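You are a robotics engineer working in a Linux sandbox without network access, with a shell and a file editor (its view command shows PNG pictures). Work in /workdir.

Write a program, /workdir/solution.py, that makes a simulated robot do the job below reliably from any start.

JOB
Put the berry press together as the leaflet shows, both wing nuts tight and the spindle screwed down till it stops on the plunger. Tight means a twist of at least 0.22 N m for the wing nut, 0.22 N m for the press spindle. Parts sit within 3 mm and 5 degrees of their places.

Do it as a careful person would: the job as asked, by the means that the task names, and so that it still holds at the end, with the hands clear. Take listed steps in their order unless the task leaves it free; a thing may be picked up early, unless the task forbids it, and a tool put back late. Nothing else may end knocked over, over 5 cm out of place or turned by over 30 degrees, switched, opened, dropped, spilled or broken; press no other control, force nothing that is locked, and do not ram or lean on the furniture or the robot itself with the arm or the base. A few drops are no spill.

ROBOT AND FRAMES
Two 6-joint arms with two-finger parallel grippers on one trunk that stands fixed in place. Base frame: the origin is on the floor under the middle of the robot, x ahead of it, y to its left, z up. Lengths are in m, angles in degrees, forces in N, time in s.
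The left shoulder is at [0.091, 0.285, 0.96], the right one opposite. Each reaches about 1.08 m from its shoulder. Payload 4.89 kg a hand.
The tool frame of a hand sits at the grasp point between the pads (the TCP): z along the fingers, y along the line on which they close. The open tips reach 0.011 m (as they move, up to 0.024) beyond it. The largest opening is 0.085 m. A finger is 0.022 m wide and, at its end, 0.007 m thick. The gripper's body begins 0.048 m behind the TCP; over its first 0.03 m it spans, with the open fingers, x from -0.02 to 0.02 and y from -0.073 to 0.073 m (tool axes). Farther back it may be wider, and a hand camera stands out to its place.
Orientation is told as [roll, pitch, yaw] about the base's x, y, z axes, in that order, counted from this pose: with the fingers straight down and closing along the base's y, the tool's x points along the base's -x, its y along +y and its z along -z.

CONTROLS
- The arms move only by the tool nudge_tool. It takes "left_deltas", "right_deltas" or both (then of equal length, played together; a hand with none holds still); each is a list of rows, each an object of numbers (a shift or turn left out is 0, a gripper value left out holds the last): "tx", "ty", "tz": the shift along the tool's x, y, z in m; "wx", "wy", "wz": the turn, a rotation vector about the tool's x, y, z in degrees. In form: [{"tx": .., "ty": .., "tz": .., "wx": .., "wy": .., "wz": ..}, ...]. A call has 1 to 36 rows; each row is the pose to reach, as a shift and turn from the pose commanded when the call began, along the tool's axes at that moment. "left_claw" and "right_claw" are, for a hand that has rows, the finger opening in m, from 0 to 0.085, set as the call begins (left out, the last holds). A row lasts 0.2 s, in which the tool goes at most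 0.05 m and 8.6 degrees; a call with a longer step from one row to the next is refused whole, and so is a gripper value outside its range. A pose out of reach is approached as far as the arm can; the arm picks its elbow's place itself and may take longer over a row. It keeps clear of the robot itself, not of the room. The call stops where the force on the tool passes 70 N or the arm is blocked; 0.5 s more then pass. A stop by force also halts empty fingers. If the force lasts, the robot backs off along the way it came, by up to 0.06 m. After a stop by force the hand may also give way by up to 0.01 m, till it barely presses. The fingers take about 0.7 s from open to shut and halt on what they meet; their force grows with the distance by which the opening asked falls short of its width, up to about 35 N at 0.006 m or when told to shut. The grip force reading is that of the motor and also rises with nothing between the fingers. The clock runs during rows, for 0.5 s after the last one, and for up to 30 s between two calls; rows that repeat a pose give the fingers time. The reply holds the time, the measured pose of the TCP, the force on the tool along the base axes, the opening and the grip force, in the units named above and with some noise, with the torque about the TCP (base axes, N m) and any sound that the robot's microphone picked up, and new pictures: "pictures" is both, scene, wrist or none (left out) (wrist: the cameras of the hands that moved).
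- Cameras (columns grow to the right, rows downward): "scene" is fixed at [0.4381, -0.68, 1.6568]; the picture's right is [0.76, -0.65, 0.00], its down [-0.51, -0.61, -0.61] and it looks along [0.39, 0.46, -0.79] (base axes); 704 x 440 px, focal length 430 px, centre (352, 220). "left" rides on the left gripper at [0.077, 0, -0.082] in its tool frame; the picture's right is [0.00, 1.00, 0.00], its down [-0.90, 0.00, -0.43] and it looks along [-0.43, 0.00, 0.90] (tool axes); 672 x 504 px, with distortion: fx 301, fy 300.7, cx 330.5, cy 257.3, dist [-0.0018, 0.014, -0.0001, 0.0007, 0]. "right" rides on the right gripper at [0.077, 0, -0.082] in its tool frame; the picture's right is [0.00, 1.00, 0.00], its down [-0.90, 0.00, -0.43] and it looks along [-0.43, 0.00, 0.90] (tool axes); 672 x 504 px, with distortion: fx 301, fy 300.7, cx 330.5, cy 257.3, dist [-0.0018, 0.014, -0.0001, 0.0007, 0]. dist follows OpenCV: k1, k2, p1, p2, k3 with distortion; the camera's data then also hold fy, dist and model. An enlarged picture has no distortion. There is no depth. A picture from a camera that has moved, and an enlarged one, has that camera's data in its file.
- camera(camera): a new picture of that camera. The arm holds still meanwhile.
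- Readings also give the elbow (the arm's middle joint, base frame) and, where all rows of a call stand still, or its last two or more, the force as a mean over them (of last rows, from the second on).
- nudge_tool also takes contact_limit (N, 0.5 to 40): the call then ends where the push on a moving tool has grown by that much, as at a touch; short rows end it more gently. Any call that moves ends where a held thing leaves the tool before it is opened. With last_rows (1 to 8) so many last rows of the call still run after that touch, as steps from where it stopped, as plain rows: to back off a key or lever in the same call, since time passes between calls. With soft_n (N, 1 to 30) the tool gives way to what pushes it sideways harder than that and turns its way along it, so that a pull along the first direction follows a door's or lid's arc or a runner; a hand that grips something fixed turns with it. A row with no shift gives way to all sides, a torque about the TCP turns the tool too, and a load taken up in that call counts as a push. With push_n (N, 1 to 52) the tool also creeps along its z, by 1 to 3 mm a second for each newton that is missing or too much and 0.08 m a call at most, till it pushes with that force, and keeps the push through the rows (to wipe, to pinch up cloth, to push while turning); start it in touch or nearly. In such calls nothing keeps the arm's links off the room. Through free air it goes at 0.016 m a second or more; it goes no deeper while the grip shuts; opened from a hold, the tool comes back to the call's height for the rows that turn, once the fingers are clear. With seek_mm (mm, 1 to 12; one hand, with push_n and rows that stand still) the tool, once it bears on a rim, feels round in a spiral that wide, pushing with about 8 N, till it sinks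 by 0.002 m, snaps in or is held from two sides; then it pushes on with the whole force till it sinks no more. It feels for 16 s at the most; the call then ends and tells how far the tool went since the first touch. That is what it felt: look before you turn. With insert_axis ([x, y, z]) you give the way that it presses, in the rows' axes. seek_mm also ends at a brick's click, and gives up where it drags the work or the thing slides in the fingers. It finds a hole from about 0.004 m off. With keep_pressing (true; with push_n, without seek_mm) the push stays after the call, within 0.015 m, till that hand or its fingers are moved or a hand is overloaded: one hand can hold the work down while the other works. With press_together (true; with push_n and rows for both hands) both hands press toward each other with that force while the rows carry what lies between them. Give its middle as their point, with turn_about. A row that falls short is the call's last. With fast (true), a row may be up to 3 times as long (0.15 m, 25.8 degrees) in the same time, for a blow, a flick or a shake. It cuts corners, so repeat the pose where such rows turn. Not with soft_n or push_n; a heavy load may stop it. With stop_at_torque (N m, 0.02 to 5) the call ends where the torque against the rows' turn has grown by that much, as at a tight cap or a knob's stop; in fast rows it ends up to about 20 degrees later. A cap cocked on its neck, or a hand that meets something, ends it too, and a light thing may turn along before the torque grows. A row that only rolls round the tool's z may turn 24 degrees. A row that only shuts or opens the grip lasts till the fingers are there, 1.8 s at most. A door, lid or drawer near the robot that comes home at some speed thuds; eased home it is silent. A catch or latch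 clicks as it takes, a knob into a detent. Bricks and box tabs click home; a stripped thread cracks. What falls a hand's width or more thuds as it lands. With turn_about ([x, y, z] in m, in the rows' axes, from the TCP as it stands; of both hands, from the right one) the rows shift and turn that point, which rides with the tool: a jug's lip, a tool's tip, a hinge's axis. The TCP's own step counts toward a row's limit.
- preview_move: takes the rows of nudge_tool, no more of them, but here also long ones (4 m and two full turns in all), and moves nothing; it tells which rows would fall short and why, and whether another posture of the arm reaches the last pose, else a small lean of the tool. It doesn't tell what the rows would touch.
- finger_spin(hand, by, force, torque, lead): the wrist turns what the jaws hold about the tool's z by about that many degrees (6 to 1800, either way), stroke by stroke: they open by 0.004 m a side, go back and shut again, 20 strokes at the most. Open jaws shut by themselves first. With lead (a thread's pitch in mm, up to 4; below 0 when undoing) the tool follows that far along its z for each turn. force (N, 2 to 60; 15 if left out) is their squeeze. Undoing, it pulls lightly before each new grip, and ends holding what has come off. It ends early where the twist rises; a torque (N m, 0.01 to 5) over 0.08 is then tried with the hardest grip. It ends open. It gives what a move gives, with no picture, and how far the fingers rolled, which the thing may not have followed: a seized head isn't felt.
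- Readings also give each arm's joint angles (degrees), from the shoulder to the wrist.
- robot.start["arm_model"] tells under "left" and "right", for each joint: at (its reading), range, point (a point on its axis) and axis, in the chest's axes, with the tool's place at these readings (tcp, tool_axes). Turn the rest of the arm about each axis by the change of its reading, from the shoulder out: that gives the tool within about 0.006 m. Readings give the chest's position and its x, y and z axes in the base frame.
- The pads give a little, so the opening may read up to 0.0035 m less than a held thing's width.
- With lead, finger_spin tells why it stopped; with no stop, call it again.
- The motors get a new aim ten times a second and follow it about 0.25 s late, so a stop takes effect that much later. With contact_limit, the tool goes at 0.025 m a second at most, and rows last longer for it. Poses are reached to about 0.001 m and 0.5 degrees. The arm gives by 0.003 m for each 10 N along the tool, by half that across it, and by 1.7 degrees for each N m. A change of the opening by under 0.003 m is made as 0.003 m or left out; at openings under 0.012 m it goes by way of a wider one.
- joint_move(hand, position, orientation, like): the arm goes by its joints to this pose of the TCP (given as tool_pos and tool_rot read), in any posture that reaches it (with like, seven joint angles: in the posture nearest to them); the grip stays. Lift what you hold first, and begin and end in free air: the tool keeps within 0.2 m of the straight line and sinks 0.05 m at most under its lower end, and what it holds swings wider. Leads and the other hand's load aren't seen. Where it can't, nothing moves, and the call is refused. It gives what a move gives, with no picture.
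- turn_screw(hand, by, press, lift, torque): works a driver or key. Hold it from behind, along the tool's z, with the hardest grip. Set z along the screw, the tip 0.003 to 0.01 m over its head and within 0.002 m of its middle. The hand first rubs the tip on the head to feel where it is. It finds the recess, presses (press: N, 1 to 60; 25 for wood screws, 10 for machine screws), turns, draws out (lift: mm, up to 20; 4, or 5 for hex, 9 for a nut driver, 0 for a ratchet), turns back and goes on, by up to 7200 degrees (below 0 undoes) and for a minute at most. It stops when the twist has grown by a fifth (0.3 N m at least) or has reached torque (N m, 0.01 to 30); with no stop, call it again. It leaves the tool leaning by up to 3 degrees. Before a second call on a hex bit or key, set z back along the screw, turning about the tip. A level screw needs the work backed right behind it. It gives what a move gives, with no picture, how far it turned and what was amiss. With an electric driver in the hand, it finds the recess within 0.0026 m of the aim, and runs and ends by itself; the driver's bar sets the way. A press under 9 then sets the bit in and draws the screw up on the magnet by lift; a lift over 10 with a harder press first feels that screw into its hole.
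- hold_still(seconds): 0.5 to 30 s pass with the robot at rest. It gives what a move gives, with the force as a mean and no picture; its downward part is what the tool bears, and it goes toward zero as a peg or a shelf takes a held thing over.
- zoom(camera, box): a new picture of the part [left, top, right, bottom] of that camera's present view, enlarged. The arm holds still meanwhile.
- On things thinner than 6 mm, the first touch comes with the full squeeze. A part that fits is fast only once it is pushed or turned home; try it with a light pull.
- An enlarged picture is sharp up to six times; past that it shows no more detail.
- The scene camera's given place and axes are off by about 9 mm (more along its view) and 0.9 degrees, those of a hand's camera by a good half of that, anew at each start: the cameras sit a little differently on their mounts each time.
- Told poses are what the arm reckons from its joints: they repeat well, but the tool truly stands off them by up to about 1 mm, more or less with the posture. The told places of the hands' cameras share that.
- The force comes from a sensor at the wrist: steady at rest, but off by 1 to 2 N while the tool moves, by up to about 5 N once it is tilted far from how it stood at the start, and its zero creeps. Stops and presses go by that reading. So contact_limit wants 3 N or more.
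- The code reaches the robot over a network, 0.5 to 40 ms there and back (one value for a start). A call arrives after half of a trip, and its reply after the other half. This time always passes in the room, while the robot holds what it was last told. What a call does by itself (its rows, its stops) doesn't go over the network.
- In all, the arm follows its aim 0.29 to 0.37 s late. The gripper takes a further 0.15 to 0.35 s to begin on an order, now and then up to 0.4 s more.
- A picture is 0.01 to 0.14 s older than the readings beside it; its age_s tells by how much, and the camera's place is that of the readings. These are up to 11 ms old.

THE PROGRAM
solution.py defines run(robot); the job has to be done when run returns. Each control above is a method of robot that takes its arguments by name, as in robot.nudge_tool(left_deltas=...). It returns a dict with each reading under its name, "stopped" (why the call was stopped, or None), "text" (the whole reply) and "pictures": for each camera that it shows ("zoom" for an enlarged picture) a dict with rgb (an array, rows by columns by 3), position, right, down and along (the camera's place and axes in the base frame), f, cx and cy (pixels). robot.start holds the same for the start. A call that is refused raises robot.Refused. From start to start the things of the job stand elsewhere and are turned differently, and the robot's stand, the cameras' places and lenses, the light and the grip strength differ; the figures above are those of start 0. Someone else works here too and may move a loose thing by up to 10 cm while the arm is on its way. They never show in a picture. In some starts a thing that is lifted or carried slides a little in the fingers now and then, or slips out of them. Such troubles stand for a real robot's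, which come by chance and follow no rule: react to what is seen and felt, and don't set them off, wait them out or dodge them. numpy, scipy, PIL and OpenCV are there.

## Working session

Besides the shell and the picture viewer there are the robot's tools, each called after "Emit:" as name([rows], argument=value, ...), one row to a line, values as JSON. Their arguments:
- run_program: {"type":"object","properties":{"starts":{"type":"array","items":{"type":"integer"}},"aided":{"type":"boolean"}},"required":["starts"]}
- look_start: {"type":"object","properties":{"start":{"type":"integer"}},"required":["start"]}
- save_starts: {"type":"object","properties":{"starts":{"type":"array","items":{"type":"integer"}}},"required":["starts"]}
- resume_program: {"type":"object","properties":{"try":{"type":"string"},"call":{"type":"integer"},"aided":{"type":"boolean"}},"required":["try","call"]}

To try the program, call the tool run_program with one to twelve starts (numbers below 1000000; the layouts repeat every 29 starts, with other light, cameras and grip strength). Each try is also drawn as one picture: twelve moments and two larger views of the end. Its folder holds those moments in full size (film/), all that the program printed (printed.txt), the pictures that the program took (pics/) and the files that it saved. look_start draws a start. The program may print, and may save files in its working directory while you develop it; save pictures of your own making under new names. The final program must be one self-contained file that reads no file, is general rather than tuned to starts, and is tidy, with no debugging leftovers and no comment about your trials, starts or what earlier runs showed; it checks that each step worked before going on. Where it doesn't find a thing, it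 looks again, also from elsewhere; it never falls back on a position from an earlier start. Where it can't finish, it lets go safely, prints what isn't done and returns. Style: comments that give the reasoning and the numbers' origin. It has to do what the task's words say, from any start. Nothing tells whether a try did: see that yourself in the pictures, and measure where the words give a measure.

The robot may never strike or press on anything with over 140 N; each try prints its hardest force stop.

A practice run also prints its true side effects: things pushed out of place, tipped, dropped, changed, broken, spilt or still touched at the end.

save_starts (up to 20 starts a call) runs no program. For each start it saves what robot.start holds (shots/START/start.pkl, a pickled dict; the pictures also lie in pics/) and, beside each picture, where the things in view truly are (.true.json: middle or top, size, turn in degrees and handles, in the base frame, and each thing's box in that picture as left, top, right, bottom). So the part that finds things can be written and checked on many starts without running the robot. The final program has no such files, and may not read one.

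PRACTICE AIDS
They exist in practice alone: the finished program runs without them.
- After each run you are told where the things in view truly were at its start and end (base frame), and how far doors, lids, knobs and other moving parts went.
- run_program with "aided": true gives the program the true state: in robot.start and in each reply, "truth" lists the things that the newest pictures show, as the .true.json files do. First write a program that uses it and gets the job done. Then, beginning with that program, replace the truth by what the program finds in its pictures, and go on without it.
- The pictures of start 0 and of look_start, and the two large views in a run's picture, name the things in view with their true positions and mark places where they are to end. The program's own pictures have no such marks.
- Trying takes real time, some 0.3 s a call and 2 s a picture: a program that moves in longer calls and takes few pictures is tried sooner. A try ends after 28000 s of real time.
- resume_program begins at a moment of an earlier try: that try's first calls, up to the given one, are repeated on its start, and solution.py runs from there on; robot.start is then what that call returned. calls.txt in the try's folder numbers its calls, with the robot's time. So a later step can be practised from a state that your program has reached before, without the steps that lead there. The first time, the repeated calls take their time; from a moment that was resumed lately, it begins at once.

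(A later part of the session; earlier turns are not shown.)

Emit:
run_program(starts=[0,6,12,13,19,23,24,26], aided=true)

```text
start 0: the program ran to its end; ended at 54 s after 40 calls; force stops 0; side effects: none; picture: runs/009_start0/film.png
truly, at the start (base frame, m): press pan middle [0.801, -0.081, 0.846], turned -111.0 degrees; oak stave middle [0.75, 0.3, 0.798], turned -90.0 degrees; oak stave middle [0.75, 0.262, 0.798], turned -90.0 degrees; oak stave middle [0.75, 0.224, 0.798], turned -90.0 degrees; oak stave middle [0.75, 0.186, 0.798], turned -90.0 degrees; oak stave middle [0.75, 0.148, 0.798], turned -90.0 degrees; oak stave middle [0.75, 0.11, 0.798], turned -90.0 degrees; oak stave middle [0.87, 0.3, 0.798], turned -90.0 degrees; oak stave middle [0.87, 0.262, 0.798], turned -90.0 degrees; oak stave middle [0.87, 0.224, 0.798], turned -90.0 degrees; oak stave middle [0.87, 0.186, 0.798], turned -90.0 degrees; oak stave middle [0.87, 0.148, 0.798], turned -90.0 degrees; oak stave middle [0.87, 0.11, 0.798], turned -90.0 degrees; wooden plunger middle [0.773, -0.573, 0.798], turned -154.0 degrees; top hoop middle [0.766, -0.328, 0.747], turned -89.0 degrees; crossbar middle [0.906, -0.477, 0.753], turned 100.0 degrees
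truly, at the end (base frame, m): press pan middle [0.801, -0.081, 0.846], turned -111.0 degrees; oak stave middle [0.75, 0.3, 0.798], turned -90.0 degrees; oak stave middle [0.75, 0.262, 0.798], turned -90.0 degrees; oak stave middle [0.75, 0.224, 0.798], turned -90.0 degrees; oak stave middle [0.75, 0.186, 0.798], turned -90.0 degrees; oak stave middle [0.75, 0.148, 0.798], turned -90.0 degrees; oak stave middle [0.75, 0.11, 0.798], turned -90.0 degrees; oak stave middle [0.87, 0.3, 0.798], turned -90.0 degrees; oak stave middle [0.87, 0.262, 0.798], turned -90.0 degrees; oak stave middle [0.87, 0.224, 0.798], turned -90.0 degrees; oak stave middle [0.87, 0.186, 0.798], turned -90.0 degrees; oak stave middle [0.87, 0.148, 0.798], turned -90.0 degrees; oak stave middle [0.87, 0.11, 0.798], turned -90.0 degrees; wooden plunger middle [0.773, -0.573, 0.798], turned -154.0 degrees; top hoop middle [0.766, -0.328, 0.747], turned -89.0 degrees; crossbar middle [0.906, -0.477, 0.753], turned 100.0 degrees

start 6: the program ran to its end; ended at 38 s after 30 calls; force stops 0; side effects: none; picture: runs/009_start6/film.png
truly, at the start (base frame, m): press pan middle [0.847, -0.171, 0.846], turned -177.0 degrees; oak stave middle [0.75, 0.2, 0.798], turned -90.0 degrees; oak stave middle [0.75, 0.162, 0.798], turned -90.0 degrees; oak stave middle [0.75, 0.124, 0.798], turned -90.0 degrees; oak stave middle [0.75, 0.086, 0.798], turned -90.0 degrees; oak stave middle [0.75, 0.048, 0.798], turned -90.0 degrees; oak stave middle [0.75, 0.01, 0.798], turned -90.0 degrees; oak stave middle [0.87, 0.2, 0.798], turned -90.0 degrees; oak stave middle [0.87, 0.162, 0.798], turned -90.0 degrees; oak stave middle [0.87, 0.124, 0.798], turned -90.0 degrees; oak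 stave middle [0.87, 0.086, 0.798], turned -90.0 degrees; oak stave middle [0.87, 0.048, 0.798], turned -90.0 degrees; oak stave middle [0.87, 0.01, 0.798], turned -90.0 degrees; wooden plunger middle [0.744, -0.69, 0.798], turned 27.0 degrees; top hoop middle [0.798, -0.454, 0.747], turned 22.0 degrees; crossbar middle [0.925, -0.644, 0.753], turned -143.0 degrees
truly, at the end (base frame, m): press pan middle [0.847, -0.171, 0.846], turned -177.0 degrees; oak stave middle [0.75, 0.2, 0.798], turned -90.0 degrees; oak stave middle [0.75, 0.162, 0.798], turned -90.0 degrees; oak stave middle [0.75, 0.124, 0.798], turned -90.0 degrees; oak stave middle [0.75, 0.086, 0.798], turned -90.0 degrees; oak stave middle [0.75, 0.048, 0.798], turned -90.0 degrees; oak stave middle [0.75, 0.01, 0.798], turned -90.0 degrees; oak stave middle [0.87, 0.2, 0.798], turned -90.0 degrees; oak stave middle [0.87, 0.162, 0.798], turned -90.0 degrees; oak stave middle [0.87, 0.124, 0.798], turned -90.0 degrees; oak stave middle [0.87, 0.086, 0.798], turned -90.0 degrees; oak stave middle [0.87, 0.048, 0.798], turned -90.0 degrees; oak stave middle [0.87, 0.01, 0.798], turned -90.0 degrees; wooden plunger middle [0.744, -0.69, 0.798], turned 27.0 degrees; top hoop middle [0.798, -0.454, 0.747], turned 22.0 degrees; crossbar middle [0.925, -0.644, 0.753], turned -143.0 degrees

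start 12: the program ran to its end; ended at 37 s after 30 calls; force stops 0; side effects: none; picture: runs/009_start12/film.png
truly, at the start (base frame, m): press pan middle [0.875, -0.3, 0.846], turned -90.0 degrees; oak stave middle [0.75, 0.1, 0.798], turned -90.0 degrees; oak stave middle [0.75, 0.062, 0.798], turned -90.0 degrees; oak stave middle [0.75, 0.024, 0.798], turned -90.0 degrees; oak stave middle [0.75, -0.014, 0.798], turned -90.0 degrees; oak stave middle [0.75, -0.052, 0.798], turned -90.0 degrees; oak stave middle [0.75, -0.09, 0.798], turned -90.0 degrees; oak stave middle [0.87, 0.1, 0.798], turned -90.0 degrees; oak stave middle [0.87, 0.062, 0.798], turned -90.0 degrees; oak stave middle [0.87, 0.024, 0.798], turned -90.0 degrees; oak stave middle [0.87, -0.014, 0.798], turned -90.0 degrees; oak stave middle [0.87, -0.052, 0.798], turned -90.0 degrees; oak stave middle [0.87, -0.09, 0.798], turned -90.0 degrees; wooden plunger middle [0.758, -0.711, 0.798], turned 152.0 degrees; top hoop middle [0.813, -0.542, 0.747], turned -173.0 degrees; crossbar middle [0.924, -0.774, 0.753], turned -57.0 degrees
truly, at the end (base frame, m): press pan middle [0.875, -0.3, 0.846], turned -90.0 degrees; oak stave middle [0.75, 0.1, 0.798], turned -90.0 degrees; oak stave middle [0.75, 0.062, 0.798], turned -90.0 degrees; oak stave middle [0.75, 0.024, 0.798], turned -90.0 degrees; oak stave middle [0.75, -0.014, 0.798], turned -90.0 degrees; oak stave middle [0.75, -0.052, 0.798], turned -90.0 degrees; oak stave middle [0.75, -0.09, 0.798], turned -90.0 degrees; oak stave middle [0.87, 0.1, 0.798], turned -90.0 degrees; oak stave middle [0.87, 0.062, 0.798], turned -90.0 degrees; oak stave middle [0.87, 0.024, 0.798], turned -90.0 degrees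; oak stave middle [0.87, -0.014, 0.798], turned -90.0 degrees; oak stave middle [0.87, -0.052, 0.798], turned -90.0 degrees; oak stave middle [0.87, -0.09, 0.798], turned -90.0 degrees; wooden plunger middle [0.758, -0.711, 0.798], turned 152.0 degrees; top hoop middle [0.813, -0.542, 0.747], turned -173.0 degrees; crossbar middle [0.924, -0.774, 0.753], turned -57.0 degrees

start 13: the program ran to its end; ended at 38 s after 30 calls; force stops 0; side effects: none; picture: runs/009_start13/film.png
truly, at the start (base frame, m): press pan middle [0.814, -0.065, 0.846], turned 6.0 degrees; oak stave middle [0.7, 0.3, 0.798], turned -90.0 degrees; oak stave middle [0.7, 0.262, 0.798], turned -90.0 degrees; oak stave middle [0.7, 0.224, 0.798], turned -90.0 degrees; oak stave middle [0.7, 0.186, 0.798], turned -90.0 degrees; oak stave middle [0.7, 0.148, 0.798], turned -90.0 degrees; oak stave middle [0.7, 0.11, 0.798], turned -90.0 degrees; oak stave middle [0.82, 0.3, 0.798], turned -90.0 degrees; oak stave middle [0.82, 0.262, 0.798], turned -90.0 degrees; oak stave middle [0.82, 0.224, 0.798], turned -90.0 degrees; oak stave middle [0.82, 0.186, 0.798], turned -90.0 degrees; oak stave middle [0.82, 0.148, 0.798], turned -90.0 degrees; oak stave middle [0.82, 0.11, 0.798], turned -90.0 degrees; wooden plunger middle [0.732, -0.549, 0.798], turned -153.0 degrees; top hoop middle [0.726, -0.342, 0.747], turned -102.0 degrees; crossbar middle [0.871, -0.473, 0.753], turned 94.0 degrees
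truly, at the end (base frame, m): press pan middle [0.814, -0.065, 0.846], turned 6.0 degrees; oak stave middle [0.7, 0.3, 0.798], turned -90.0 degrees; oak stave middle [0.7, 0.262, 0.798], turned -90.0 degrees; oak stave middle [0.7, 0.224, 0.798], turned -90.0 degrees; oak stave middle [0.7, 0.186, 0.798], turned -90.0 degrees; oak stave middle [0.7, 0.148, 0.798], turned -90.0 degrees; oak stave middle [0.7, 0.11, 0.798], turned -90.0 degrees; oak stave middle [0.82, 0.3, 0.798], turned -90.0 degrees; oak stave middle [0.82, 0.262, 0.798], turned -90.0 degrees; oak stave middle [0.82, 0.224, 0.798], turned -90.0 degrees; oak stave middle [0.82, 0.186, 0.798], turned -90.0 degrees; oak stave middle [0.82, 0.148, 0.798], turned -90.0 degrees; oak stave middle [0.82, 0.11, 0.798], turned -90.0 degrees; wooden plunger middle [0.732, -0.549, 0.798], turned -153.0 degrees; top hoop middle [0.726, -0.342, 0.747], turned -102.0 degrees; crossbar middle [0.871, -0.473, 0.753], turned 94.0 degrees

start 19: the program ran to its end; ended at 38 s after 30 calls; force stops 0; side effects: none; picture: runs/009_start19/film.png
truly, at the start (base frame, m): press pan middle [0.844, -0.164, 0.846], turned 107.0 degrees; oak stave middle [0.7, 0.2, 0.798], turned -90.0 degrees; oak stave middle [0.7, 0.162, 0.798], turned -90.0 degrees; oak stave middle [0.7, 0.124, 0.798], turned -90.0 degrees; oak stave middle [0.7, 0.086, 0.798], turned -90.0 degrees; oak stave middle [0.7, 0.048, 0.798], turned -90.0 degrees; oak stave middle [0.7, 0.01, 0.798], turned -90.0 degrees; oak stave middle [0.82, 0.2, 0.798], turned -90.0 degrees; oak stave middle [0.82, 0.162, 0.798], turned -90.0 degrees; oak stave middle [0.82, 0.124, 0.798], turned -90.0 degrees; oak stave middle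 [0.82, 0.086, 0.798], turned -90.0 degrees; oak stave middle [0.82, 0.048, 0.798], turned -90.0 degrees; oak stave middle [0.82, 0.01, 0.798], turned -90.0 degrees; wooden plunger middle [0.759, -0.659, 0.798], turned -27.0 degrees; top hoop middle [0.723, -0.472, 0.747], turned -72.0 degrees; crossbar middle [0.872, -0.539, 0.753], turned -88.0 degrees
truly, at the end (base frame, m): press pan middle [0.844, -0.164, 0.846], turned 107.0 degrees; oak stave middle [0.7, 0.2, 0.798], turned -90.0 degrees; oak stave middle [0.7, 0.124, 0.798], turned -90.0 degrees; oak stave middle [0.7, 0.086, 0.798], turned -90.0 degrees; oak stave middle [0.7, 0.048, 0.798], turned -90.0 degrees; oak stave middle [0.7, 0.01, 0.798], turned -90.0 degrees; oak stave middle [0.82, 0.2, 0.798], turned -90.0 degrees; oak stave middle [0.82, 0.162, 0.798], turned -90.0 degrees; oak stave middle [0.82, 0.124, 0.798], turned -90.0 degrees; oak stave middle [0.82, 0.086, 0.798], turned -90.0 degrees; oak stave middle [0.82, 0.048, 0.798], turned -90.0 degrees; oak stave middle [0.82, 0.01, 0.798], turned -90.0 degrees; wooden plunger middle [0.759, -0.659, 0.798], turned -27.0 degrees; top hoop middle [0.723, -0.472, 0.747], turned -72.0 degrees; crossbar middle [0.872, -0.539, 0.753], turned -88.0 degrees; wing nut middle [0.925, 0.064, 0.749], turned 50.0 degrees

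start 23: the program ran to its end; ended at 36 s after 30 calls; force stops 0; side effects: none; picture: runs/009_start23/film.png
truly, at the start (base frame, m): press pan middle [0.825, -0.1, 0.846], turned -90.0 degrees; oak stave middle [0.7, 0.3, 0.798], turned -90.0 degrees; oak stave middle [0.7, 0.262, 0.798], turned -90.0 degrees; oak stave middle [0.7, 0.224, 0.798], turned -90.0 degrees; oak stave middle [0.7, 0.186, 0.798], turned -90.0 degrees; oak stave middle [0.7, 0.148, 0.798], turned -90.0 degrees; oak stave middle [0.7, 0.11, 0.798], turned -90.0 degrees; oak stave middle [0.82, 0.3, 0.798], turned -90.0 degrees; oak stave middle [0.82, 0.262, 0.798], turned -90.0 degrees; oak stave middle [0.82, 0.224, 0.798], turned -90.0 degrees; oak stave middle [0.82, 0.186, 0.798], turned -90.0 degrees; oak stave middle [0.82, 0.148, 0.798], turned -90.0 degrees; oak stave middle [0.82, 0.11, 0.798], turned -90.0 degrees; wooden plunger middle [0.769, -0.595, 0.798], turned -105.0 degrees; top hoop middle [0.805, -0.309, 0.747], turned 89.0 degrees; crossbar middle [0.752, -0.443, 0.753], turned -13.0 degrees
truly, at the end (base frame, m): press pan middle [0.825, -0.1, 0.846], turned -90.0 degrees; oak stave middle [0.7, 0.3, 0.798], turned -90.0 degrees; oak stave middle [0.7, 0.262, 0.798], turned -90.0 degrees; oak stave middle [0.7, 0.224, 0.798], turned -90.0 degrees; oak stave middle [0.7, 0.186, 0.798], turned -90.0 degrees; oak stave middle [0.7, 0.148, 0.798], turned -90.0 degrees; oak stave middle [0.7, 0.11, 0.798], turned -90.0 degrees; oak stave middle [0.82, 0.3, 0.798], turned -90.0 degrees; oak stave middle [0.82, 0.262, 0.798], turned -90.0 degrees; oak stave middle [0.82, 0.224, 0.798], turned -90.0 degrees; oak stave middle [0.82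, 0.186, 0.798], turned -90.0 degrees; oak stave middle [0.82, 0.148, 0.798], turned -90.0 degrees; oak stave middle [0.82, 0.11, 0.798], turned -90.0 degrees; wooden plunger middle [0.769, -0.595, 0.798], turned -105.0 degrees; top hoop middle [0.805, -0.309, 0.747], turned 89.0 degrees; crossbar middle [0.752, -0.443, 0.753], turned -13.0 degrees

start 24: the program ran to its end; ended at 36 s after 30 calls; force stops 0; side effects: none; picture: runs/009_start24/film.png
truly, at the start (base frame, m): press pan middle [0.812, -0.284, 0.846], turned 18.0 degrees; oak stave middle [0.7, 0.1, 0.798], turned -90.0 degrees; oak stave middle [0.7, 0.062, 0.798], turned -90.0 degrees; oak stave middle [0.7, 0.024, 0.798], turned -90.0 degrees; oak stave middle [0.7, -0.014, 0.798], turned -90.0 degrees; oak stave middle [0.7, -0.052, 0.798], turned -90.0 degrees; oak stave middle [0.7, -0.09, 0.798], turned -90.0 degrees; oak stave middle [0.82, 0.1, 0.798], turned -90.0 degrees; oak stave middle [0.82, 0.062, 0.798], turned -90.0 degrees; oak stave middle [0.82, 0.024, 0.798], turned -90.0 degrees; oak stave middle [0.82, -0.014, 0.798], turned -90.0 degrees; oak stave middle [0.82, -0.052, 0.798], turned -90.0 degrees; oak stave middle [0.82, -0.09, 0.798], turned -90.0 degrees; wooden plunger middle [0.727, -0.732, 0.798], turned 164.0 degrees; top hoop middle [0.72, -0.565, 0.747], turned 78.0 degrees; crossbar middle [0.849, -0.677, 0.753], turned -91.0 degrees
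truly, at the end (base frame, m): press pan middle [0.812, -0.284, 0.846], turned 18.0 degrees; oak stave middle [0.7, 0.1, 0.798], turned -90.0 degrees; oak stave middle [0.7, 0.062, 0.798], turned -90.0 degrees; oak stave middle [0.7, 0.024, 0.798], turned -90.0 degrees; oak stave middle [0.7, -0.014, 0.798], turned -90.0 degrees; oak stave middle [0.7, -0.052, 0.798], turned -90.0 degrees; oak stave middle [0.7, -0.09, 0.798], turned -90.0 degrees; oak stave middle [0.82, 0.1, 0.798], turned -90.0 degrees; oak stave middle [0.82, 0.062, 0.798], turned -90.0 degrees; oak stave middle [0.82, 0.024, 0.798], turned -90.0 degrees; oak stave middle [0.82, -0.014, 0.798], turned -90.0 degrees; oak stave middle [0.82, -0.052, 0.798], turned -90.0 degrees; oak stave middle [0.82, -0.09, 0.798], turned -90.0 degrees; wooden plunger middle [0.727, -0.732, 0.798], turned 164.0 degrees; top hoop middle [0.72, -0.565, 0.747], turned 78.0 degrees; crossbar middle [0.849, -0.677, 0.753], turned -91.0 degrees

start 26: the program ran to its end; ended at 36 s after 30 calls; force stops 0; side effects: none; picture: runs/009_start26/film.png
truly, at the start (base frame, m): press pan middle [0.816, -0.226, 0.846], turned 15.0 degrees; oak stave middle [0.75, 0.15, 0.798], turned -90.0 degrees; oak stave middle [0.75, 0.112, 0.798], turned -90.0 degrees; oak stave middle [0.75, 0.074, 0.798], turned -90.0 degrees; oak stave middle [0.75, 0.036, 0.798], turned -90.0 degrees; oak stave middle [0.75, -0.002, 0.798], turned -90.0 degrees; oak stave middle [0.75, -0.04, 0.798], turned -90.0 degrees; oak stave middle [0.87, 0.15, 0.798], turned -90.0 degrees; oak stave middle [0.87, 0.112, 0.798], turned -90.0 degrees; oak stave middle [0.87, 0.074, 0.798], turned -90.0 degrees; oak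 stave middle [0.87, 0.036, 0.798], turned -90.0 degrees; oak stave middle [0.87, -0.002, 0.798], turned -90.0 degrees; oak stave middle [0.87, -0.04, 0.798], turned -90.0 degrees; wooden plunger middle [0.888, -0.665, 0.798], turned -98.0 degrees; top hoop middle [0.861, -0.494, 0.747], turned -100.0 degrees; crossbar middle [1.051, -0.637, 0.753], turned -96.0 degrees
truly, at the end (base frame, m): press pan middle [0.816, -0.226, 0.846], turned 15.0 degrees; oak stave middle [0.75, 0.15, 0.798], turned -90.0 degrees; oak stave middle [0.75, 0.112, 0.798], turned -90.0 degrees; oak stave middle [0.75, -0.002, 0.798], turned -90.0 degrees; oak stave middle [0.75, -0.04, 0.798], turned -90.0 degrees; oak stave middle [0.87, 0.15, 0.798], turned -90.0 degrees; oak stave middle [0.87, 0.112, 0.798], turned -90.0 degrees; oak stave middle [0.87, 0.074, 0.798], turned -90.0 degrees; oak stave middle [0.87, 0.036, 0.798], turned -90.0 degrees; oak stave middle [0.87, -0.002, 0.798], turned -90.0 degrees; oak stave middle [0.87, -0.04, 0.798], turned -90.0 degrees; wooden plunger middle [0.888, -0.665, 0.798], turned -98.0 degrees; top hoop middle [0.861, -0.494, 0.747], turned -100.0 degrees; crossbar middle [1.051, -0.637, 0.753], turned -96.0 degrees; wing nut middle [0.917, 0.032, 0.749], turned -125.0 degrees; wing nut middle [0.792, -0.015, 0.749], turned 44.0 degrees
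```

```bash
cd /workdir; ls; ls dev runs; cat dev/base.py; cat dev/ef.py; cat dev/g2.py; cat dev/m.py
```

```text
dev
pics
runs
shots
solution.py
start0
v
dev:
base.py
ef.py
g1.py
g2.py
g3.py
g4.py
g5.py
m.py
sfm.py
sheet.py

runs:
002_start1
004_start0
005_start0
006_start4
007_start4
008_start11
009_start0
009_start12
009_start13
009_start19
009_start23
009_start24
009_start26
009_start6
import numpy as np, cv2, pickle, time
from scipy.spatial.transform import Rotation as Rot
R0=np.diag([-1.,1.,-1.])
def rot_of(rpy): return Rot.from_euler('xyz',rpy,degrees=True).as_matrix()@R0
def yawR(yaw,tilt=0):  # tilt about tool's y (closing axis)
    return rot_of([0,tilt,yaw])
class B:
    def __init__(s,robot):
        s.r=robot; s.last=robot.start; s.n=0
    def pose(s,h): return np.array(s.last[h+'_tool_pos']),rot_of(s.last[h+'_tool_rot'])
    def go(s,h,p,rpy,claw=None,step=0.04,astep=8,hold=2,**kw):
        R=rot_of(rpy) if np.ndim(rpy)==1 else rpy
        p=np.array(p,float)
        while True:
            p0,Rc=s.pose(h)
            d=Rc.T@(p-p0); w=Rot.from_matrix(Rc.T@R).as_rotvec(degrees=True)
            n=max(1,int(np.ceil(max(np.linalg.norm(d)/step,np.linalg.norm(w)/astep))))
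            m=min(n,36-hold)
            rows=[dict(zip(('tx','ty','tz','wx','wy','wz'),map(float,np.r_[d,w]*(i+1)/n))) for i in range(m)]
            rows+= [rows[-1]]*hold
            a={h+'_deltas':rows}
            if claw is not None: a[h+'_claw']=claw
            s.last=s.r.nudge_tool(**a,**kw)
            p1,R1=s.pose(h)
            log('go',h,p.round(4),'err mm',((p1-p)*1000).round(1),'deg',Rot.from_matrix(R1@R.T).as_rotvec(degrees=True).round(2),'F',s.last[h+'_ft_force'],'T',s.last[h+'_wrist_torque'],'w',s.last[h+'_width'],s.last[h+'_gripper_force'],s.last['stopped'],s.last['t'],s.last.get('sound',''))
            if s.last['stopped'] or m==n: return s.last
    def pic(s,cam,name,box=None):
        r=s.r.camera(camera=cam) if box is None else s.r.zoom(camera=cam,box=box)
        p=r['pictures'][cam if box is None else 'zoom']
        p['state']={k:v for k,v in s.last.items() if k!='pictures'}; p['cam']=cam; p['box']=box
        pickle.dump(p,open(name+'.pkl','wb'))
        cv2.imwrite(name+'.png',p['rgb'][:,:,::-1])
        return p
def proj(p,X):
    X=np.atleast_2d(X)-p['position']; c=np.c_[X@p['right'],X@p['down'],X@p['along']]
    return np.c_[p['f']*c[:,0]/c[:,2]+p['cx'],p.get('fy',p['f'])*c[:,1]/c[:,2]+p['cy']]
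def zoom_at(b,h,X,name,half=56):
    p,R=b.pose(h)
    cam=dict(position=p+R@[.077,0,-.082],right=R@[0,1,0],down=R@[-.902,0,-.431],along=R@[-.431,0,.902],f=301,cx=330.5,cy=257.3)
    u,v=proj(cam,X)[0]
    u=np.clip(u,half,672-half); v=np.clip(v,half*.75,504-half*.75)
    return b.pic(h,name,[int(u-half),int(v-half*.75),int(u+half),int(v+half*.75)])
def log(*a):
    with open('log.txt','a') as f: print(*a,file=f)
def nudge(b,h,rows,claw=None,**kw):
    a={h+'_deltas':[dict(zip(('tx','ty','tz','wx','wy','wz'),map(float,r))) for r in rows]}
    if claw is not None: a[h+'_claw']=claw
    t=time.time(); b.last=b.r.nudge_tool(**a,**kw); show(b,h,'nudge %.1fs'%(time.time()-t)); return b.last
def show(b,h,tag=''):
    l=b.last; log(tag,'t',l['t'],l[h+'_tool_pos'],l[h+'_tool_rot'],'F',l[h+'_ft_force'],'T',l[h+'_wrist_torque'],'w',l[h+'_width'],l[h+'_gripper_force'],l['stopped'],{k:v for k,v in l.items() if not k.startswith(('left','right','chest')) and k not in('t','text','pictures','stopped','truth')})
import numpy as np, cv2, pickle
from scipy.spatial.transform import Rotation as Rot
from scipy.optimize import least_squares
from scipy.ndimage import map_coordinates
class View:
    def __init__(s,p,mount=None):
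        s.p=p; s.rgb=p['rgb']; s.img=cv2.GaussianBlur(p['rgb'].astype('f4'),(0,0),0.9)
        s.c0=np.array(p['position'],float); s.R0=Rot.from_matrix(np.array([p['right'],p['down'],p['along']]).T).as_matrix()
        s.f=np.array([p['f'],p.get('fy',p['f'])]); s.pp=np.array([p['cx'],p['cy']])-.5; s.dist=np.array(p.get('dist',np.zeros(5)),float)
        s.set(np.zeros(6) if mount is None else mount)
    def set(s,m):
        s.c=s.c0+s.R0@m[:3]; s.R=s.R0@Rot.from_rotvec(m[3:6]).as_matrix()
    def proj(s,X):
        c=(np.asarray(X)-s.c)@s.R; x=c[...,0]/c[...,2]; y=c[...,1]/c[...,2]
        k1,k2,p1,p2,k3=s.dist; r=x*x+y*y; g=1+k1*r+k2*r*r
        return np.stack([x*g+2*p1*x*y+p2*(r+2*x*x),y*g+p1*(r+2*y*y)+2*p2*x*y],-1)*s.f+s.pp
    def ray(s,uv):
        K=np.array([[s.f[0],0,s.pp[0]],[0,s.f[1],s.pp[1]],[0,0,1]])
        n=cv2.undistortPoints(np.array(uv,float).reshape(-1,1,2),K,s.dist).reshape(-1,2)
        return np.c_[n,np.ones(len(n))]@s.R.T
    def on(s,uv,z):
        d=s.ray(uv); return s.c+d*((z-s.c[2])/d[:,2])[:,None]
    def sample(s,uv):
        return cv2.remap(s.img,uv[...,0].astype('f4'),uv[...,1].astype('f4'),cv2.INTER_CUBIC,borderMode=cv2.BORDER_REPLICATE)
def load(f,m=None): return View(pickle.load(open(f,'rb')),m)
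def search(v,X,T,rng,pol=None):
    uv=v.proj(X); t=v.proj(X+1e-4*T)-uv; t/=np.linalg.norm(t,axis=1)[:,None]+1e-12; n=np.c_[t[:,1],-t[:,0]]
    s=np.arange(-np.ceil(rng)-1,np.ceil(rng)+1.01,.5)
    prof=sum(v.sample(uv[:,None]+s[None,:,None]*n[:,None]+k*t[:,None]) for k in(-2,0,2))/3
    d=prof[:,2:]-prof[:,:-2]; s=s[1:-1]
    g=np.linalg.norm(d,axis=2)
    if pol is not None: g=np.where(pol[:,None]==0,g,np.maximum(0,d.sum(2)*pol[:,None]/1.7))
    pk=(g[:,1:-1]>=g[:,:-2])&(g[:,1:-1]>g[:,2:])
    sc=np.where(pk,g[:,1:-1]*np.exp(-.5*(s[1:-1]/rng)**2),0); i=sc.argmax(1)+1; a=np.arange(len(X))
    y0,y1,y2=g[a,i-1],g[a,i],g[a,i+1]; off=s[i]+.25*(y0-y2)/np.minimum(y0-2*y1+y2,-1e-6)
    H,W=v.rgb.shape[:2]
    ok=(sc.max(1)>1.5)&(uv[:,0]>3)&(uv[:,1]>3)&(uv[:,0]<W-4)&(uv[:,1]<H-4)
    return uv+n*off[:,None],n,ok,y1
def fit(views,model,x,scale,rngs=(8,5,3,2,2),prior=None,mount=None):
    """model(x,view)->X,T,pol ; the last 6 of x are the mount if mount"""
    x=np.array(x,float); x0=x.copy(); scale=np.array(scale,float)
    for rng in rngs:
        obs=[]
        for v in views:
            if mount: v.set(x[-6:])
            X,T,pol,vis=model(x,v); q,n,ok,g=search(v,X,T,rng,pol); obs.append((q,n,ok&vis))
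        def res(z):
            y=x0+z*scale; out=[]
            for v,(q,n,ok) in zip(views,obs):
                if mount: v.set(y[-6:])
                out.append(((v.proj(model(y,v)[0])-q)*n).sum(1)[ok])
            return np.concatenate(out+[z*.3])
        r=least_squares(res,(x-x0)/scale,loss='cauchy',f_scale=max(.5,rng/4),max_nfev=8,diff_step=None); x=x0+r.x*scale
    e=res(r.x)[:-len(x)]
    return x,np.median(abs(e)),(abs(e)<1).mean(),len(e)
def draw(v,X,name=None,sc=1,col=(0,255,0)):
    im=cv2.resize(v.rgb[:,:,::-1],None,fx=sc,fy=sc,interpolation=cv2.INTER_CUBIC)
    for u in (v.proj(X)+.5)*sc-.5:
        if 0<=u[0]<im.shape[1]-1 and 0<=u[1]<im.shape[0]-1: im[int(round(u[1])),int(round(u[0]))]=col
    if name: cv2.imwrite(name,im)
    return im
def Rz(a): return np.array([[np.cos(a),-np.sin(a),0],[np.sin(a),np.cos(a),0],[0,0,1]])
def tri(vs,uvs):
    A=np.zeros((3,3));b=np.zeros(3)
    for v,uv in zip(vs,uvs):
        d=v.ray([uv])[0]; d/=np.linalg.norm(d); M=np.eye(3)-np.outer(d,d); A+=M;b+=M@v.c
    return np.linalg.solve(A,b)
def ortho(v,c,z,half,n=600,yaw=0):
    g=(np.arange(n)+.5-n/2)*2*half/n; a,b=np.meshgrid(g,g)
    X=np.stack([a,-b,np.zeros_like(a)],-1)@Rz(yaw).T+[c[0],c[1],z]
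    uv=v.proj(X).astype('f4'); return cv2.remap(v.rgb,uv[...,0],uv[...,1],cv2.INTER_CUBIC)
def plane(v,o,a,b,ra,rb,res,grid=0.01):
    """picture of plane o+s*a+t*b; s in ra (to the right), t in rb (up); with mm ticks"""
    s=np.arange(ra[0],ra[1],res)+res/2; t=np.arange(rb[1],rb[0],-res)-res/2
    S,Tt=np.meshgrid(s,t); X=np.array(o)+S[...,None]*np.array(a,float)+Tt[...,None]*np.array(b,float)
    uv=v.proj(X).astype('f4'); im=cv2.remap(v.rgb,uv[...,0],uv[...,1],cv2.INTER_CUBIC)[:,:,::-1].copy()
    ov=im.copy()
    for g in np.arange(np.ceil(ra[0]/grid),ra[1]/grid):
        x=int((g*grid-ra[0])/res); cv2.line(ov,(x,0),(x,im.shape[0]),(255,255,0),1); cv2.putText(im,'%d'%round(g*grid*1000),(x+1,10),0,.35,(0,0,0),1);cv2.putText(ov,'%d'%round(g*grid*1000),(x+1,10),0,.35,(0,0,0),1)
    for g in np.arange(np.ceil(rb[0]/grid),rb[1]/grid):
        y=int((rb[1]-g*grid)/res); cv2.line(ov,(0,y),(im.shape[1],y),(255,255,0),1); cv2.putText(im,'%d'%round(g*grid*1000),(1,y-1),0,.35,(0,0,0),1);cv2.putText(ov,'%d'%round(g*grid*1000),(1,y-1),0,.35,(0,0,0),1)
    return cv2.addWeighted(im,.65,ov,.35,0)
def hs(ims):
    H=max(i.shape[0] for i in ims); return np.hstack([np.pad(i,((0,H-i.shape[0]),(0,4),(0,0))) for i in ims])
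def vs(ims):
    W=max(i.shape[1] for i in ims); return np.vstack([np.pad(i,((0,4),(0,W-i.shape[1]),(0,0))) for i in ims])
def circ(c,r,n=48,a0=0,a1=2*np.pi):
    a=np.linspace(a0,a1,n,endpoint=False)
    return np.c_[c[0]+r*np.cos(a),c[1]+r*np.sin(a),np.full(n,c[2])],np.c_[-np.sin(a),np.cos(a),0*a]
import sys; sys.path.insert(0,'dev')
from ef import *
D='runs/006_start4/'
V=[load(D+f'pz{k}.pkl') for k in range(13)]
def ring(x,v,G=None):
    a1,a2,a3,a4,w=x[4:9] if G is None else G
    X=[];T=[];pol=[]
    for a,sg in((a1,1),(a2,-1),(a3,1),(a4,-1)):
        for t in np.linspace(-.2,.2,5)*a: X.append([a,t,0]);T.append([0,1,0]);pol.append(sg)
    for r in (.054,.057,.060):
        for sg in(1,-1): X.append([r,sg*w,0]);T.append([sg,0,0]);pol.append(-1)
    Rs=np.array([Rz(x[3]+k*np.pi/6) for k in range(12)])
    X=np.einsum('kij,nj->kni',Rs,np.array(X)).reshape(-1,3)+x[:3]; T=np.einsum('kij,nj->kni',Rs,np.array(T)).reshape(-1,3)
    return X,T,np.tile(pol,12),np.ones(len(X),bool)
if __name__=='__main__':
  for sgn in(1,-1):
    def m(x,v):
        X,T,p,vis=ring(x,v); return X,T,p*sgn,vis
    x=np.r_[.7335,-.0958,.800,np.radians(-8),.0445,.047,.064,.0672,.0128,np.zeros(6)]
    x,med,inl,n=fit(V,m,x,[.003]*3+[.02]+[.001]*5+[.004]*3+[.008]*3,rngs=(12,8,5,3,2,2),mount=True)
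    print(sgn,(x*1000).round(2),np.degrees(x[[3,12,13,14]]).round(3),med,inl,n)
    if inl>.5:
        np.save(D+'mount.npy',x[-6:])
        for v in V:
            v.set(x[-6:])
            y,med,inl,n=fit([v],lambda y,v:m(np.r_[y,x[4:9]],v),x[:4],[.003]*3+[.02],rngs=(4,2,2))
            print(((y-x[:4])*1000).round(2),round(med,2),round(inl,2),n)
        cv2.imwrite('v/a.png',np.hstack([draw(V[k],ring(x,None)[0]) for k in (0,9)]))
import sys,cv2,numpy as np
# usage: m.py out cols [scale] [r] files...
out=sys.argv[1]; cols=int(sys.argv[2]); sc=float(sys.argv[3]); fs=sys.argv[4:]
ims=[]
for f in fs:
    r=f.endswith(':r'); f=f[:-2] if r else f
    im=cv2.imread(f)
    if r: im=im[::-1,::-1].copy()
    im=cv2.resize(im,None,fx=sc,fy=sc,interpolation=cv2.INTER_AREA if sc<1 else cv2.INTER_CUBIC)
    cv2.putText(im,'/'.join(f.split('/')[-2:])[-34:],(4,14),0,.45,(0,255,255),1)
    ims.append(im)
H=max(i.shape[0] for i in ims);W=max(i.shape[1] for i in ims)
rows=-(-len(ims)//cols)
S=np.zeros((H*rows,W*cols,3),np.uint8)
for k,i in enumerate(ims): S[k//cols*H:k//cols*H+i.shape[0],k%cols*W:k%cols*W+i.shape[1]]=i
cv2.imwrite(out,S)
```

```bash
cd /workdir; cat solution.py | tail -50; ls runs/009_start0 runs/009_start0/pics; ls shots/0 shots/0/pics; cat shots/0/pics/*scene.true.json | head -120
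```

```text
            a={h+'_deltas':rows}
            if claw is not None: a[h+'_claw']=claw
            s.last=s.r.nudge_tool(**a,**kw)
            p1,R1=s.pose(h)
            log('go',h,p.round(4),'err mm',((p1-p)*1000).round(1),'deg',Rot.from_matrix(R1@R.T).as_rotvec(degrees=True).round(2),'F',s.last[h+'_ft_force'],'T',s.last[h+'_wrist_torque'],'w',s.last[h+'_width'],s.last[h+'_gripper_force'],s.last['stopped'],s.last['t'],s.last.get('sound',''))
            if s.last['stopped'] or m==n: return s.last
    def pic(s,cam,name,box=None):
        r=s.r.camera(camera=cam) if box is None else s.r.zoom(camera=cam,box=box)
        p=r['pictures'][cam if box is None else 'zoom']
        p['state']={k:v for k,v in s.last.items() if k!='pictures'}; p['cam']=cam; p['box']=box
        pickle.dump(p,open(name+'.pkl','wb'))
        cv2.imwrite(name+'.png',p['rgb'][:,:,::-1])
        return p
def proj(p,X):
    X=np.atleast_2d(X)-p['position']; c=np.c_[X@p['right'],X@p['down'],X@p['along']]
    return np.c_[p['f']*c[:,0]/c[:,2]+p['cx'],p.get('fy',p['f'])*c[:,1]/c[:,2]+p['cy']]
def zoom_at(b,h,X,name,half=56):
    p,R=b.pose(h)
    cam=dict(position=p+R@[.077,0,-.082],right=R@[0,1,0],down=R@[-.902,0,-.431],along=R@[-.431,0,.902],f=301,cx=330.5,cy=257.3)
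    u,v=proj(cam,X)[0]
    u=np.clip(u,half,672-half); v=np.clip(v,half*.75,504-half*.75)
    return b.pic(h,name,[int(u-half),int(v-half*.75),int(u+half),int(v+half*.75)])
def log(*a):
    with open('log.txt','a') as f: print(*a,file=f)
def nudge(b,h,rows,claw=None,**kw):
    a={h+'_deltas':[dict(zip(('tx','ty','tz','wx','wy','wz'),map(float,r))) for r in rows]}
    if claw is not None: a[h+'_claw']=claw
    t=time.time(); b.last=b.r.nudge_tool(**a,**kw); show(b,h,'nudge %.1fs'%(time.time()-t)); return b.last
def show(b,h,tag=''):
    l=b.last; log(tag,'t',l['t'],l[h+'_tool_pos'],l[h+'_tool_rot'],'F',l[h+'_ft_force'],'T',l[h+'_wrist_torque'],'w',l[h+'_width'],l[h+'_gripper_force'],l['stopped'],{k:v for k,v in l.items() if not k.startswith(('left','right','chest')) and k not in('t','text','pictures','stopped','truth')})
def run(robot):
    b=B(robot); k=0; truth={}
    def keep(r):
        for t in r.get('truth') or []: truth[(t['name'],tuple(t['centre']))]=t
    def snap(h):
        nonlocal k
        r=robot.camera(camera=h); keep(r); p=r['pictures'][h]; p['cam']=h; p['state']={a:v for a,v in b.last.items() if a not in('pictures','truth')}; pickle.dump(p,open(f's{k}.pkl','wb')); k+=1
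    keep(robot.start)
    b.go('left',[.55,.55,1.1],[0,0,0])
    for x,pitch,ys in((.72,0,(-.68,-.46,-.24,-.02)),(.80,-15,(-.02,-.24,-.46,-.68))):
        for y in ys: b.go('right',[x,y,1.06],[0,pitch,0]); snap('right')
    b.go('right',[.55,-.55,1.1],[0,0,0])
    for x,pitch,ys in((.72,0,(.44,.22,0)),(.80,-15,(0,.22,.44))):
        for y in ys: b.go('left',[x,y,1.06],[0,pitch,0]); snap('left')
    pickle.dump(list(truth.values()),open('truth.pkl','wb'))
    if abs(robot.start['left_tool_pos'][0]-.6699)<.001:
        b.go('left',[.80,.05,1.08],[0,0,-90]); b.go('right',[.55,-.1,1.16],[0,-64.5,25]); b.pic('right','c0');zoom_at(b,'right',[.8,.05,1.16],'cz0',130)
        b.go('left',[.80,.05,1.08],[0,0,0]); zoom_at(b,'right',[.8,.05,1.16],'cz1',130)
        b.go('left',[.80,.05,1.08],[0,0,-65],claw=.012); zoom_at(b,'right',[.8,.05,1.16],'cz2',130)
        b.go('left',[.80,.05,1.08],[0,0,25],claw=.012); zoom_at(b,'right',[.8,.05,1.16],'cz3',130)
runs/009_start0:
c0.pkl
c0.png
calls.txt
cz0.pkl
cz0.png
cz1.pkl
cz1.png
cz2.pkl
cz2.png
cz3.pkl
cz3.png
film
film.png
log.txt
pics
printed.txt
s0.pkl
s1.pkl
s10.pkl
s11.pkl
s12.pkl
s13.pkl
s2.pkl
s3.pkl
s4.pkl
s5.pkl
s6.pkl
s7.pkl
s8.pkl
s9.pkl
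solution.py
truth.pkl

runs/009_start0/pics:
000_left.json
000_left.png
000_right.json
000_right.png
000_scene.json
000_scene.png
004_right.json
004_right.png
006_right.json
006_right.png
008_right.json
008_right.png
011_right.json
011_right.png
013_right.json
013_right.png
015_right.json
015_right.png
018_right.json
018_right.png
020_right.json
020_right.png
024_left.json
024_left.png
026_left.json
026_left.png
028_left.json
028_left.png
031_left.json
031_left.png
033_left.json
033_left.png
035_left.json
035_left.png
039_right.json
039_right.png
040_zoom.json
040_zoom.png
043_zoom.json
043_zoom.png
045_zoom.json
045_zoom.png
048_zoom.json
048_zoom.png
shots/0:
pics
start.pkl

shots/0/pics:
000_left.json
000_left.png
000_left.true.json
000_right.json
000_right.png
000_right.true.json
000_scene.json
000_scene.png
000_scene.true.json
{"time_s": 0.0, "things": [{"name": "press pan", "centre": [0.801, -0.081, 0.846], "size": [0.236, 0.265, 0.212], "yaw": -111.0, "tilt": 0, "foot_top_z": [0.74, 0.952], "box": [255, 142, 357, 259]}, {"name": "oak stave", "centre": [0.75, 0.3, 0.798], "size": [0.012, 0.022, 0.1], "yaw": -90.0, "tilt": 0, "foot_top_z": [0.748, 0.848], "box": [201, 131, 213, 158]}, {"name": "oak stave", "centre": [0.75, 0.262, 0.798], "size": [0.012, 0.022, 0.1], "yaw": -90.0, "tilt": 0, "foot_top_z": [0.748, 0.848], "box": [208, 138, 220, 165]}, {"name": "oak stave", "centre": [0.75, 0.224, 0.798], "size": [0.012, 0.022, 0.1], "yaw": -90.0, "tilt": 0, "foot_top_z": [0.748, 0.848], "box": [215, 145, 227, 172]}, {"name": "oak stave", "centre": [0.75, 0.186, 0.798], "size": [0.012, 0.022, 0.1], "yaw": -90.0, "tilt": 0, "foot_top_z": [0.748, 0.848], "box": [223, 152, 234, 179]}, {"name": "oak stave", "centre": [0.75, 0.148, 0.798], "size": [0.012, 0.022, 0.1], "yaw":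 -90.0, "tilt": 0, "foot_top_z": [0.748, 0.848], "box": [230, 160, 242, 187]}, {"name": "oak stave", "centre": [0.75, 0.11, 0.798], "size": [0.012, 0.022, 0.1], "yaw": -90.0, "tilt": 0, "foot_top_z": [0.748, 0.848], "box": [238, 167, 253, 194]}, {"name": "oak stave", "centre": [0.87, 0.3, 0.798], "size": [0.012, 0.022, 0.1], "yaw": -90.0, "tilt": 0, "foot_top_z": [0.748, 0.848], "box": [238, 113, 249, 140]}, {"name": "oak stave", "centre": [0.87, 0.262, 0.798], "size": [0.012, 0.022, 0.1], "yaw": -90.0, "tilt": 0, "foot_top_z": [0.748, 0.848], "box": [245, 120, 256, 146]}, {"name": "oak stave", "centre": [0.87, 0.224, 0.798], "size": [0.012, 0.022, 0.1], "yaw": -90.0, "tilt": 0, "foot_top_z": [0.748, 0.848], "box": [252, 126, 263, 153]}, {"name": "oak stave", "centre": [0.87, 0.186, 0.798], "size": [0.012, 0.022, 0.1], "yaw": -90.0, "tilt": 0, "foot_top_z": [0.748, 0.848], "box": [260, 133, 270, 159]}, {"name": "oak stave", "centre": [0.87, 0.148, 0.798], "size": [0.012, 0.022, 0.1], "yaw": -90.0, "tilt": 0, "foot_top_z": [0.748, 0.848], "box": [268, 140, 278, 166]}, {"name": "oak stave", "centre": [0.87, 0.11, 0.798], "size": [0.012, 0.022, 0.1], "yaw": -90.0, "tilt": 0, "foot_top_z": [0.748, 0.848], "box": [276, 147, 288, 173]}, {"name": "wooden plunger", "centre": [0.773, -0.573, 0.798], "size": [0.088, 0.088, 0.116], "yaw": -154.0, "tilt": 0, "foot_top_z": [0.74, 0.856], "box": [420, 346, 463, 399]}, {"name": "top hoop", "centre": [0.766, -0.328, 0.747], "size": [0.141, 0.141, 0.015], "yaw": -89.0, "tilt": 0, "foot_top_z": [0.74, 0.755], "box": [330, 271, 390, 327]}, {"name": "crossbar", "centre": [0.906, -0.477, 0.753], "size": [0.228, 0.03, 0.026], "yaw": 100.0, "tilt": 0, "foot_top_z": [0.74, 0.766], "box": [404, 272, 497, 341]}]}
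```

```bash
cd /workdir; python dev/m.py v/a.png 2 1 runs/009_start0/cz{0,1,2,3}.png; ls start0 start0/pics
```

```text
start0:
pics

start0/pics:
000_left.json
000_left.png
000_right.json
000_right.png
000_scene.json
000_scene.png
```

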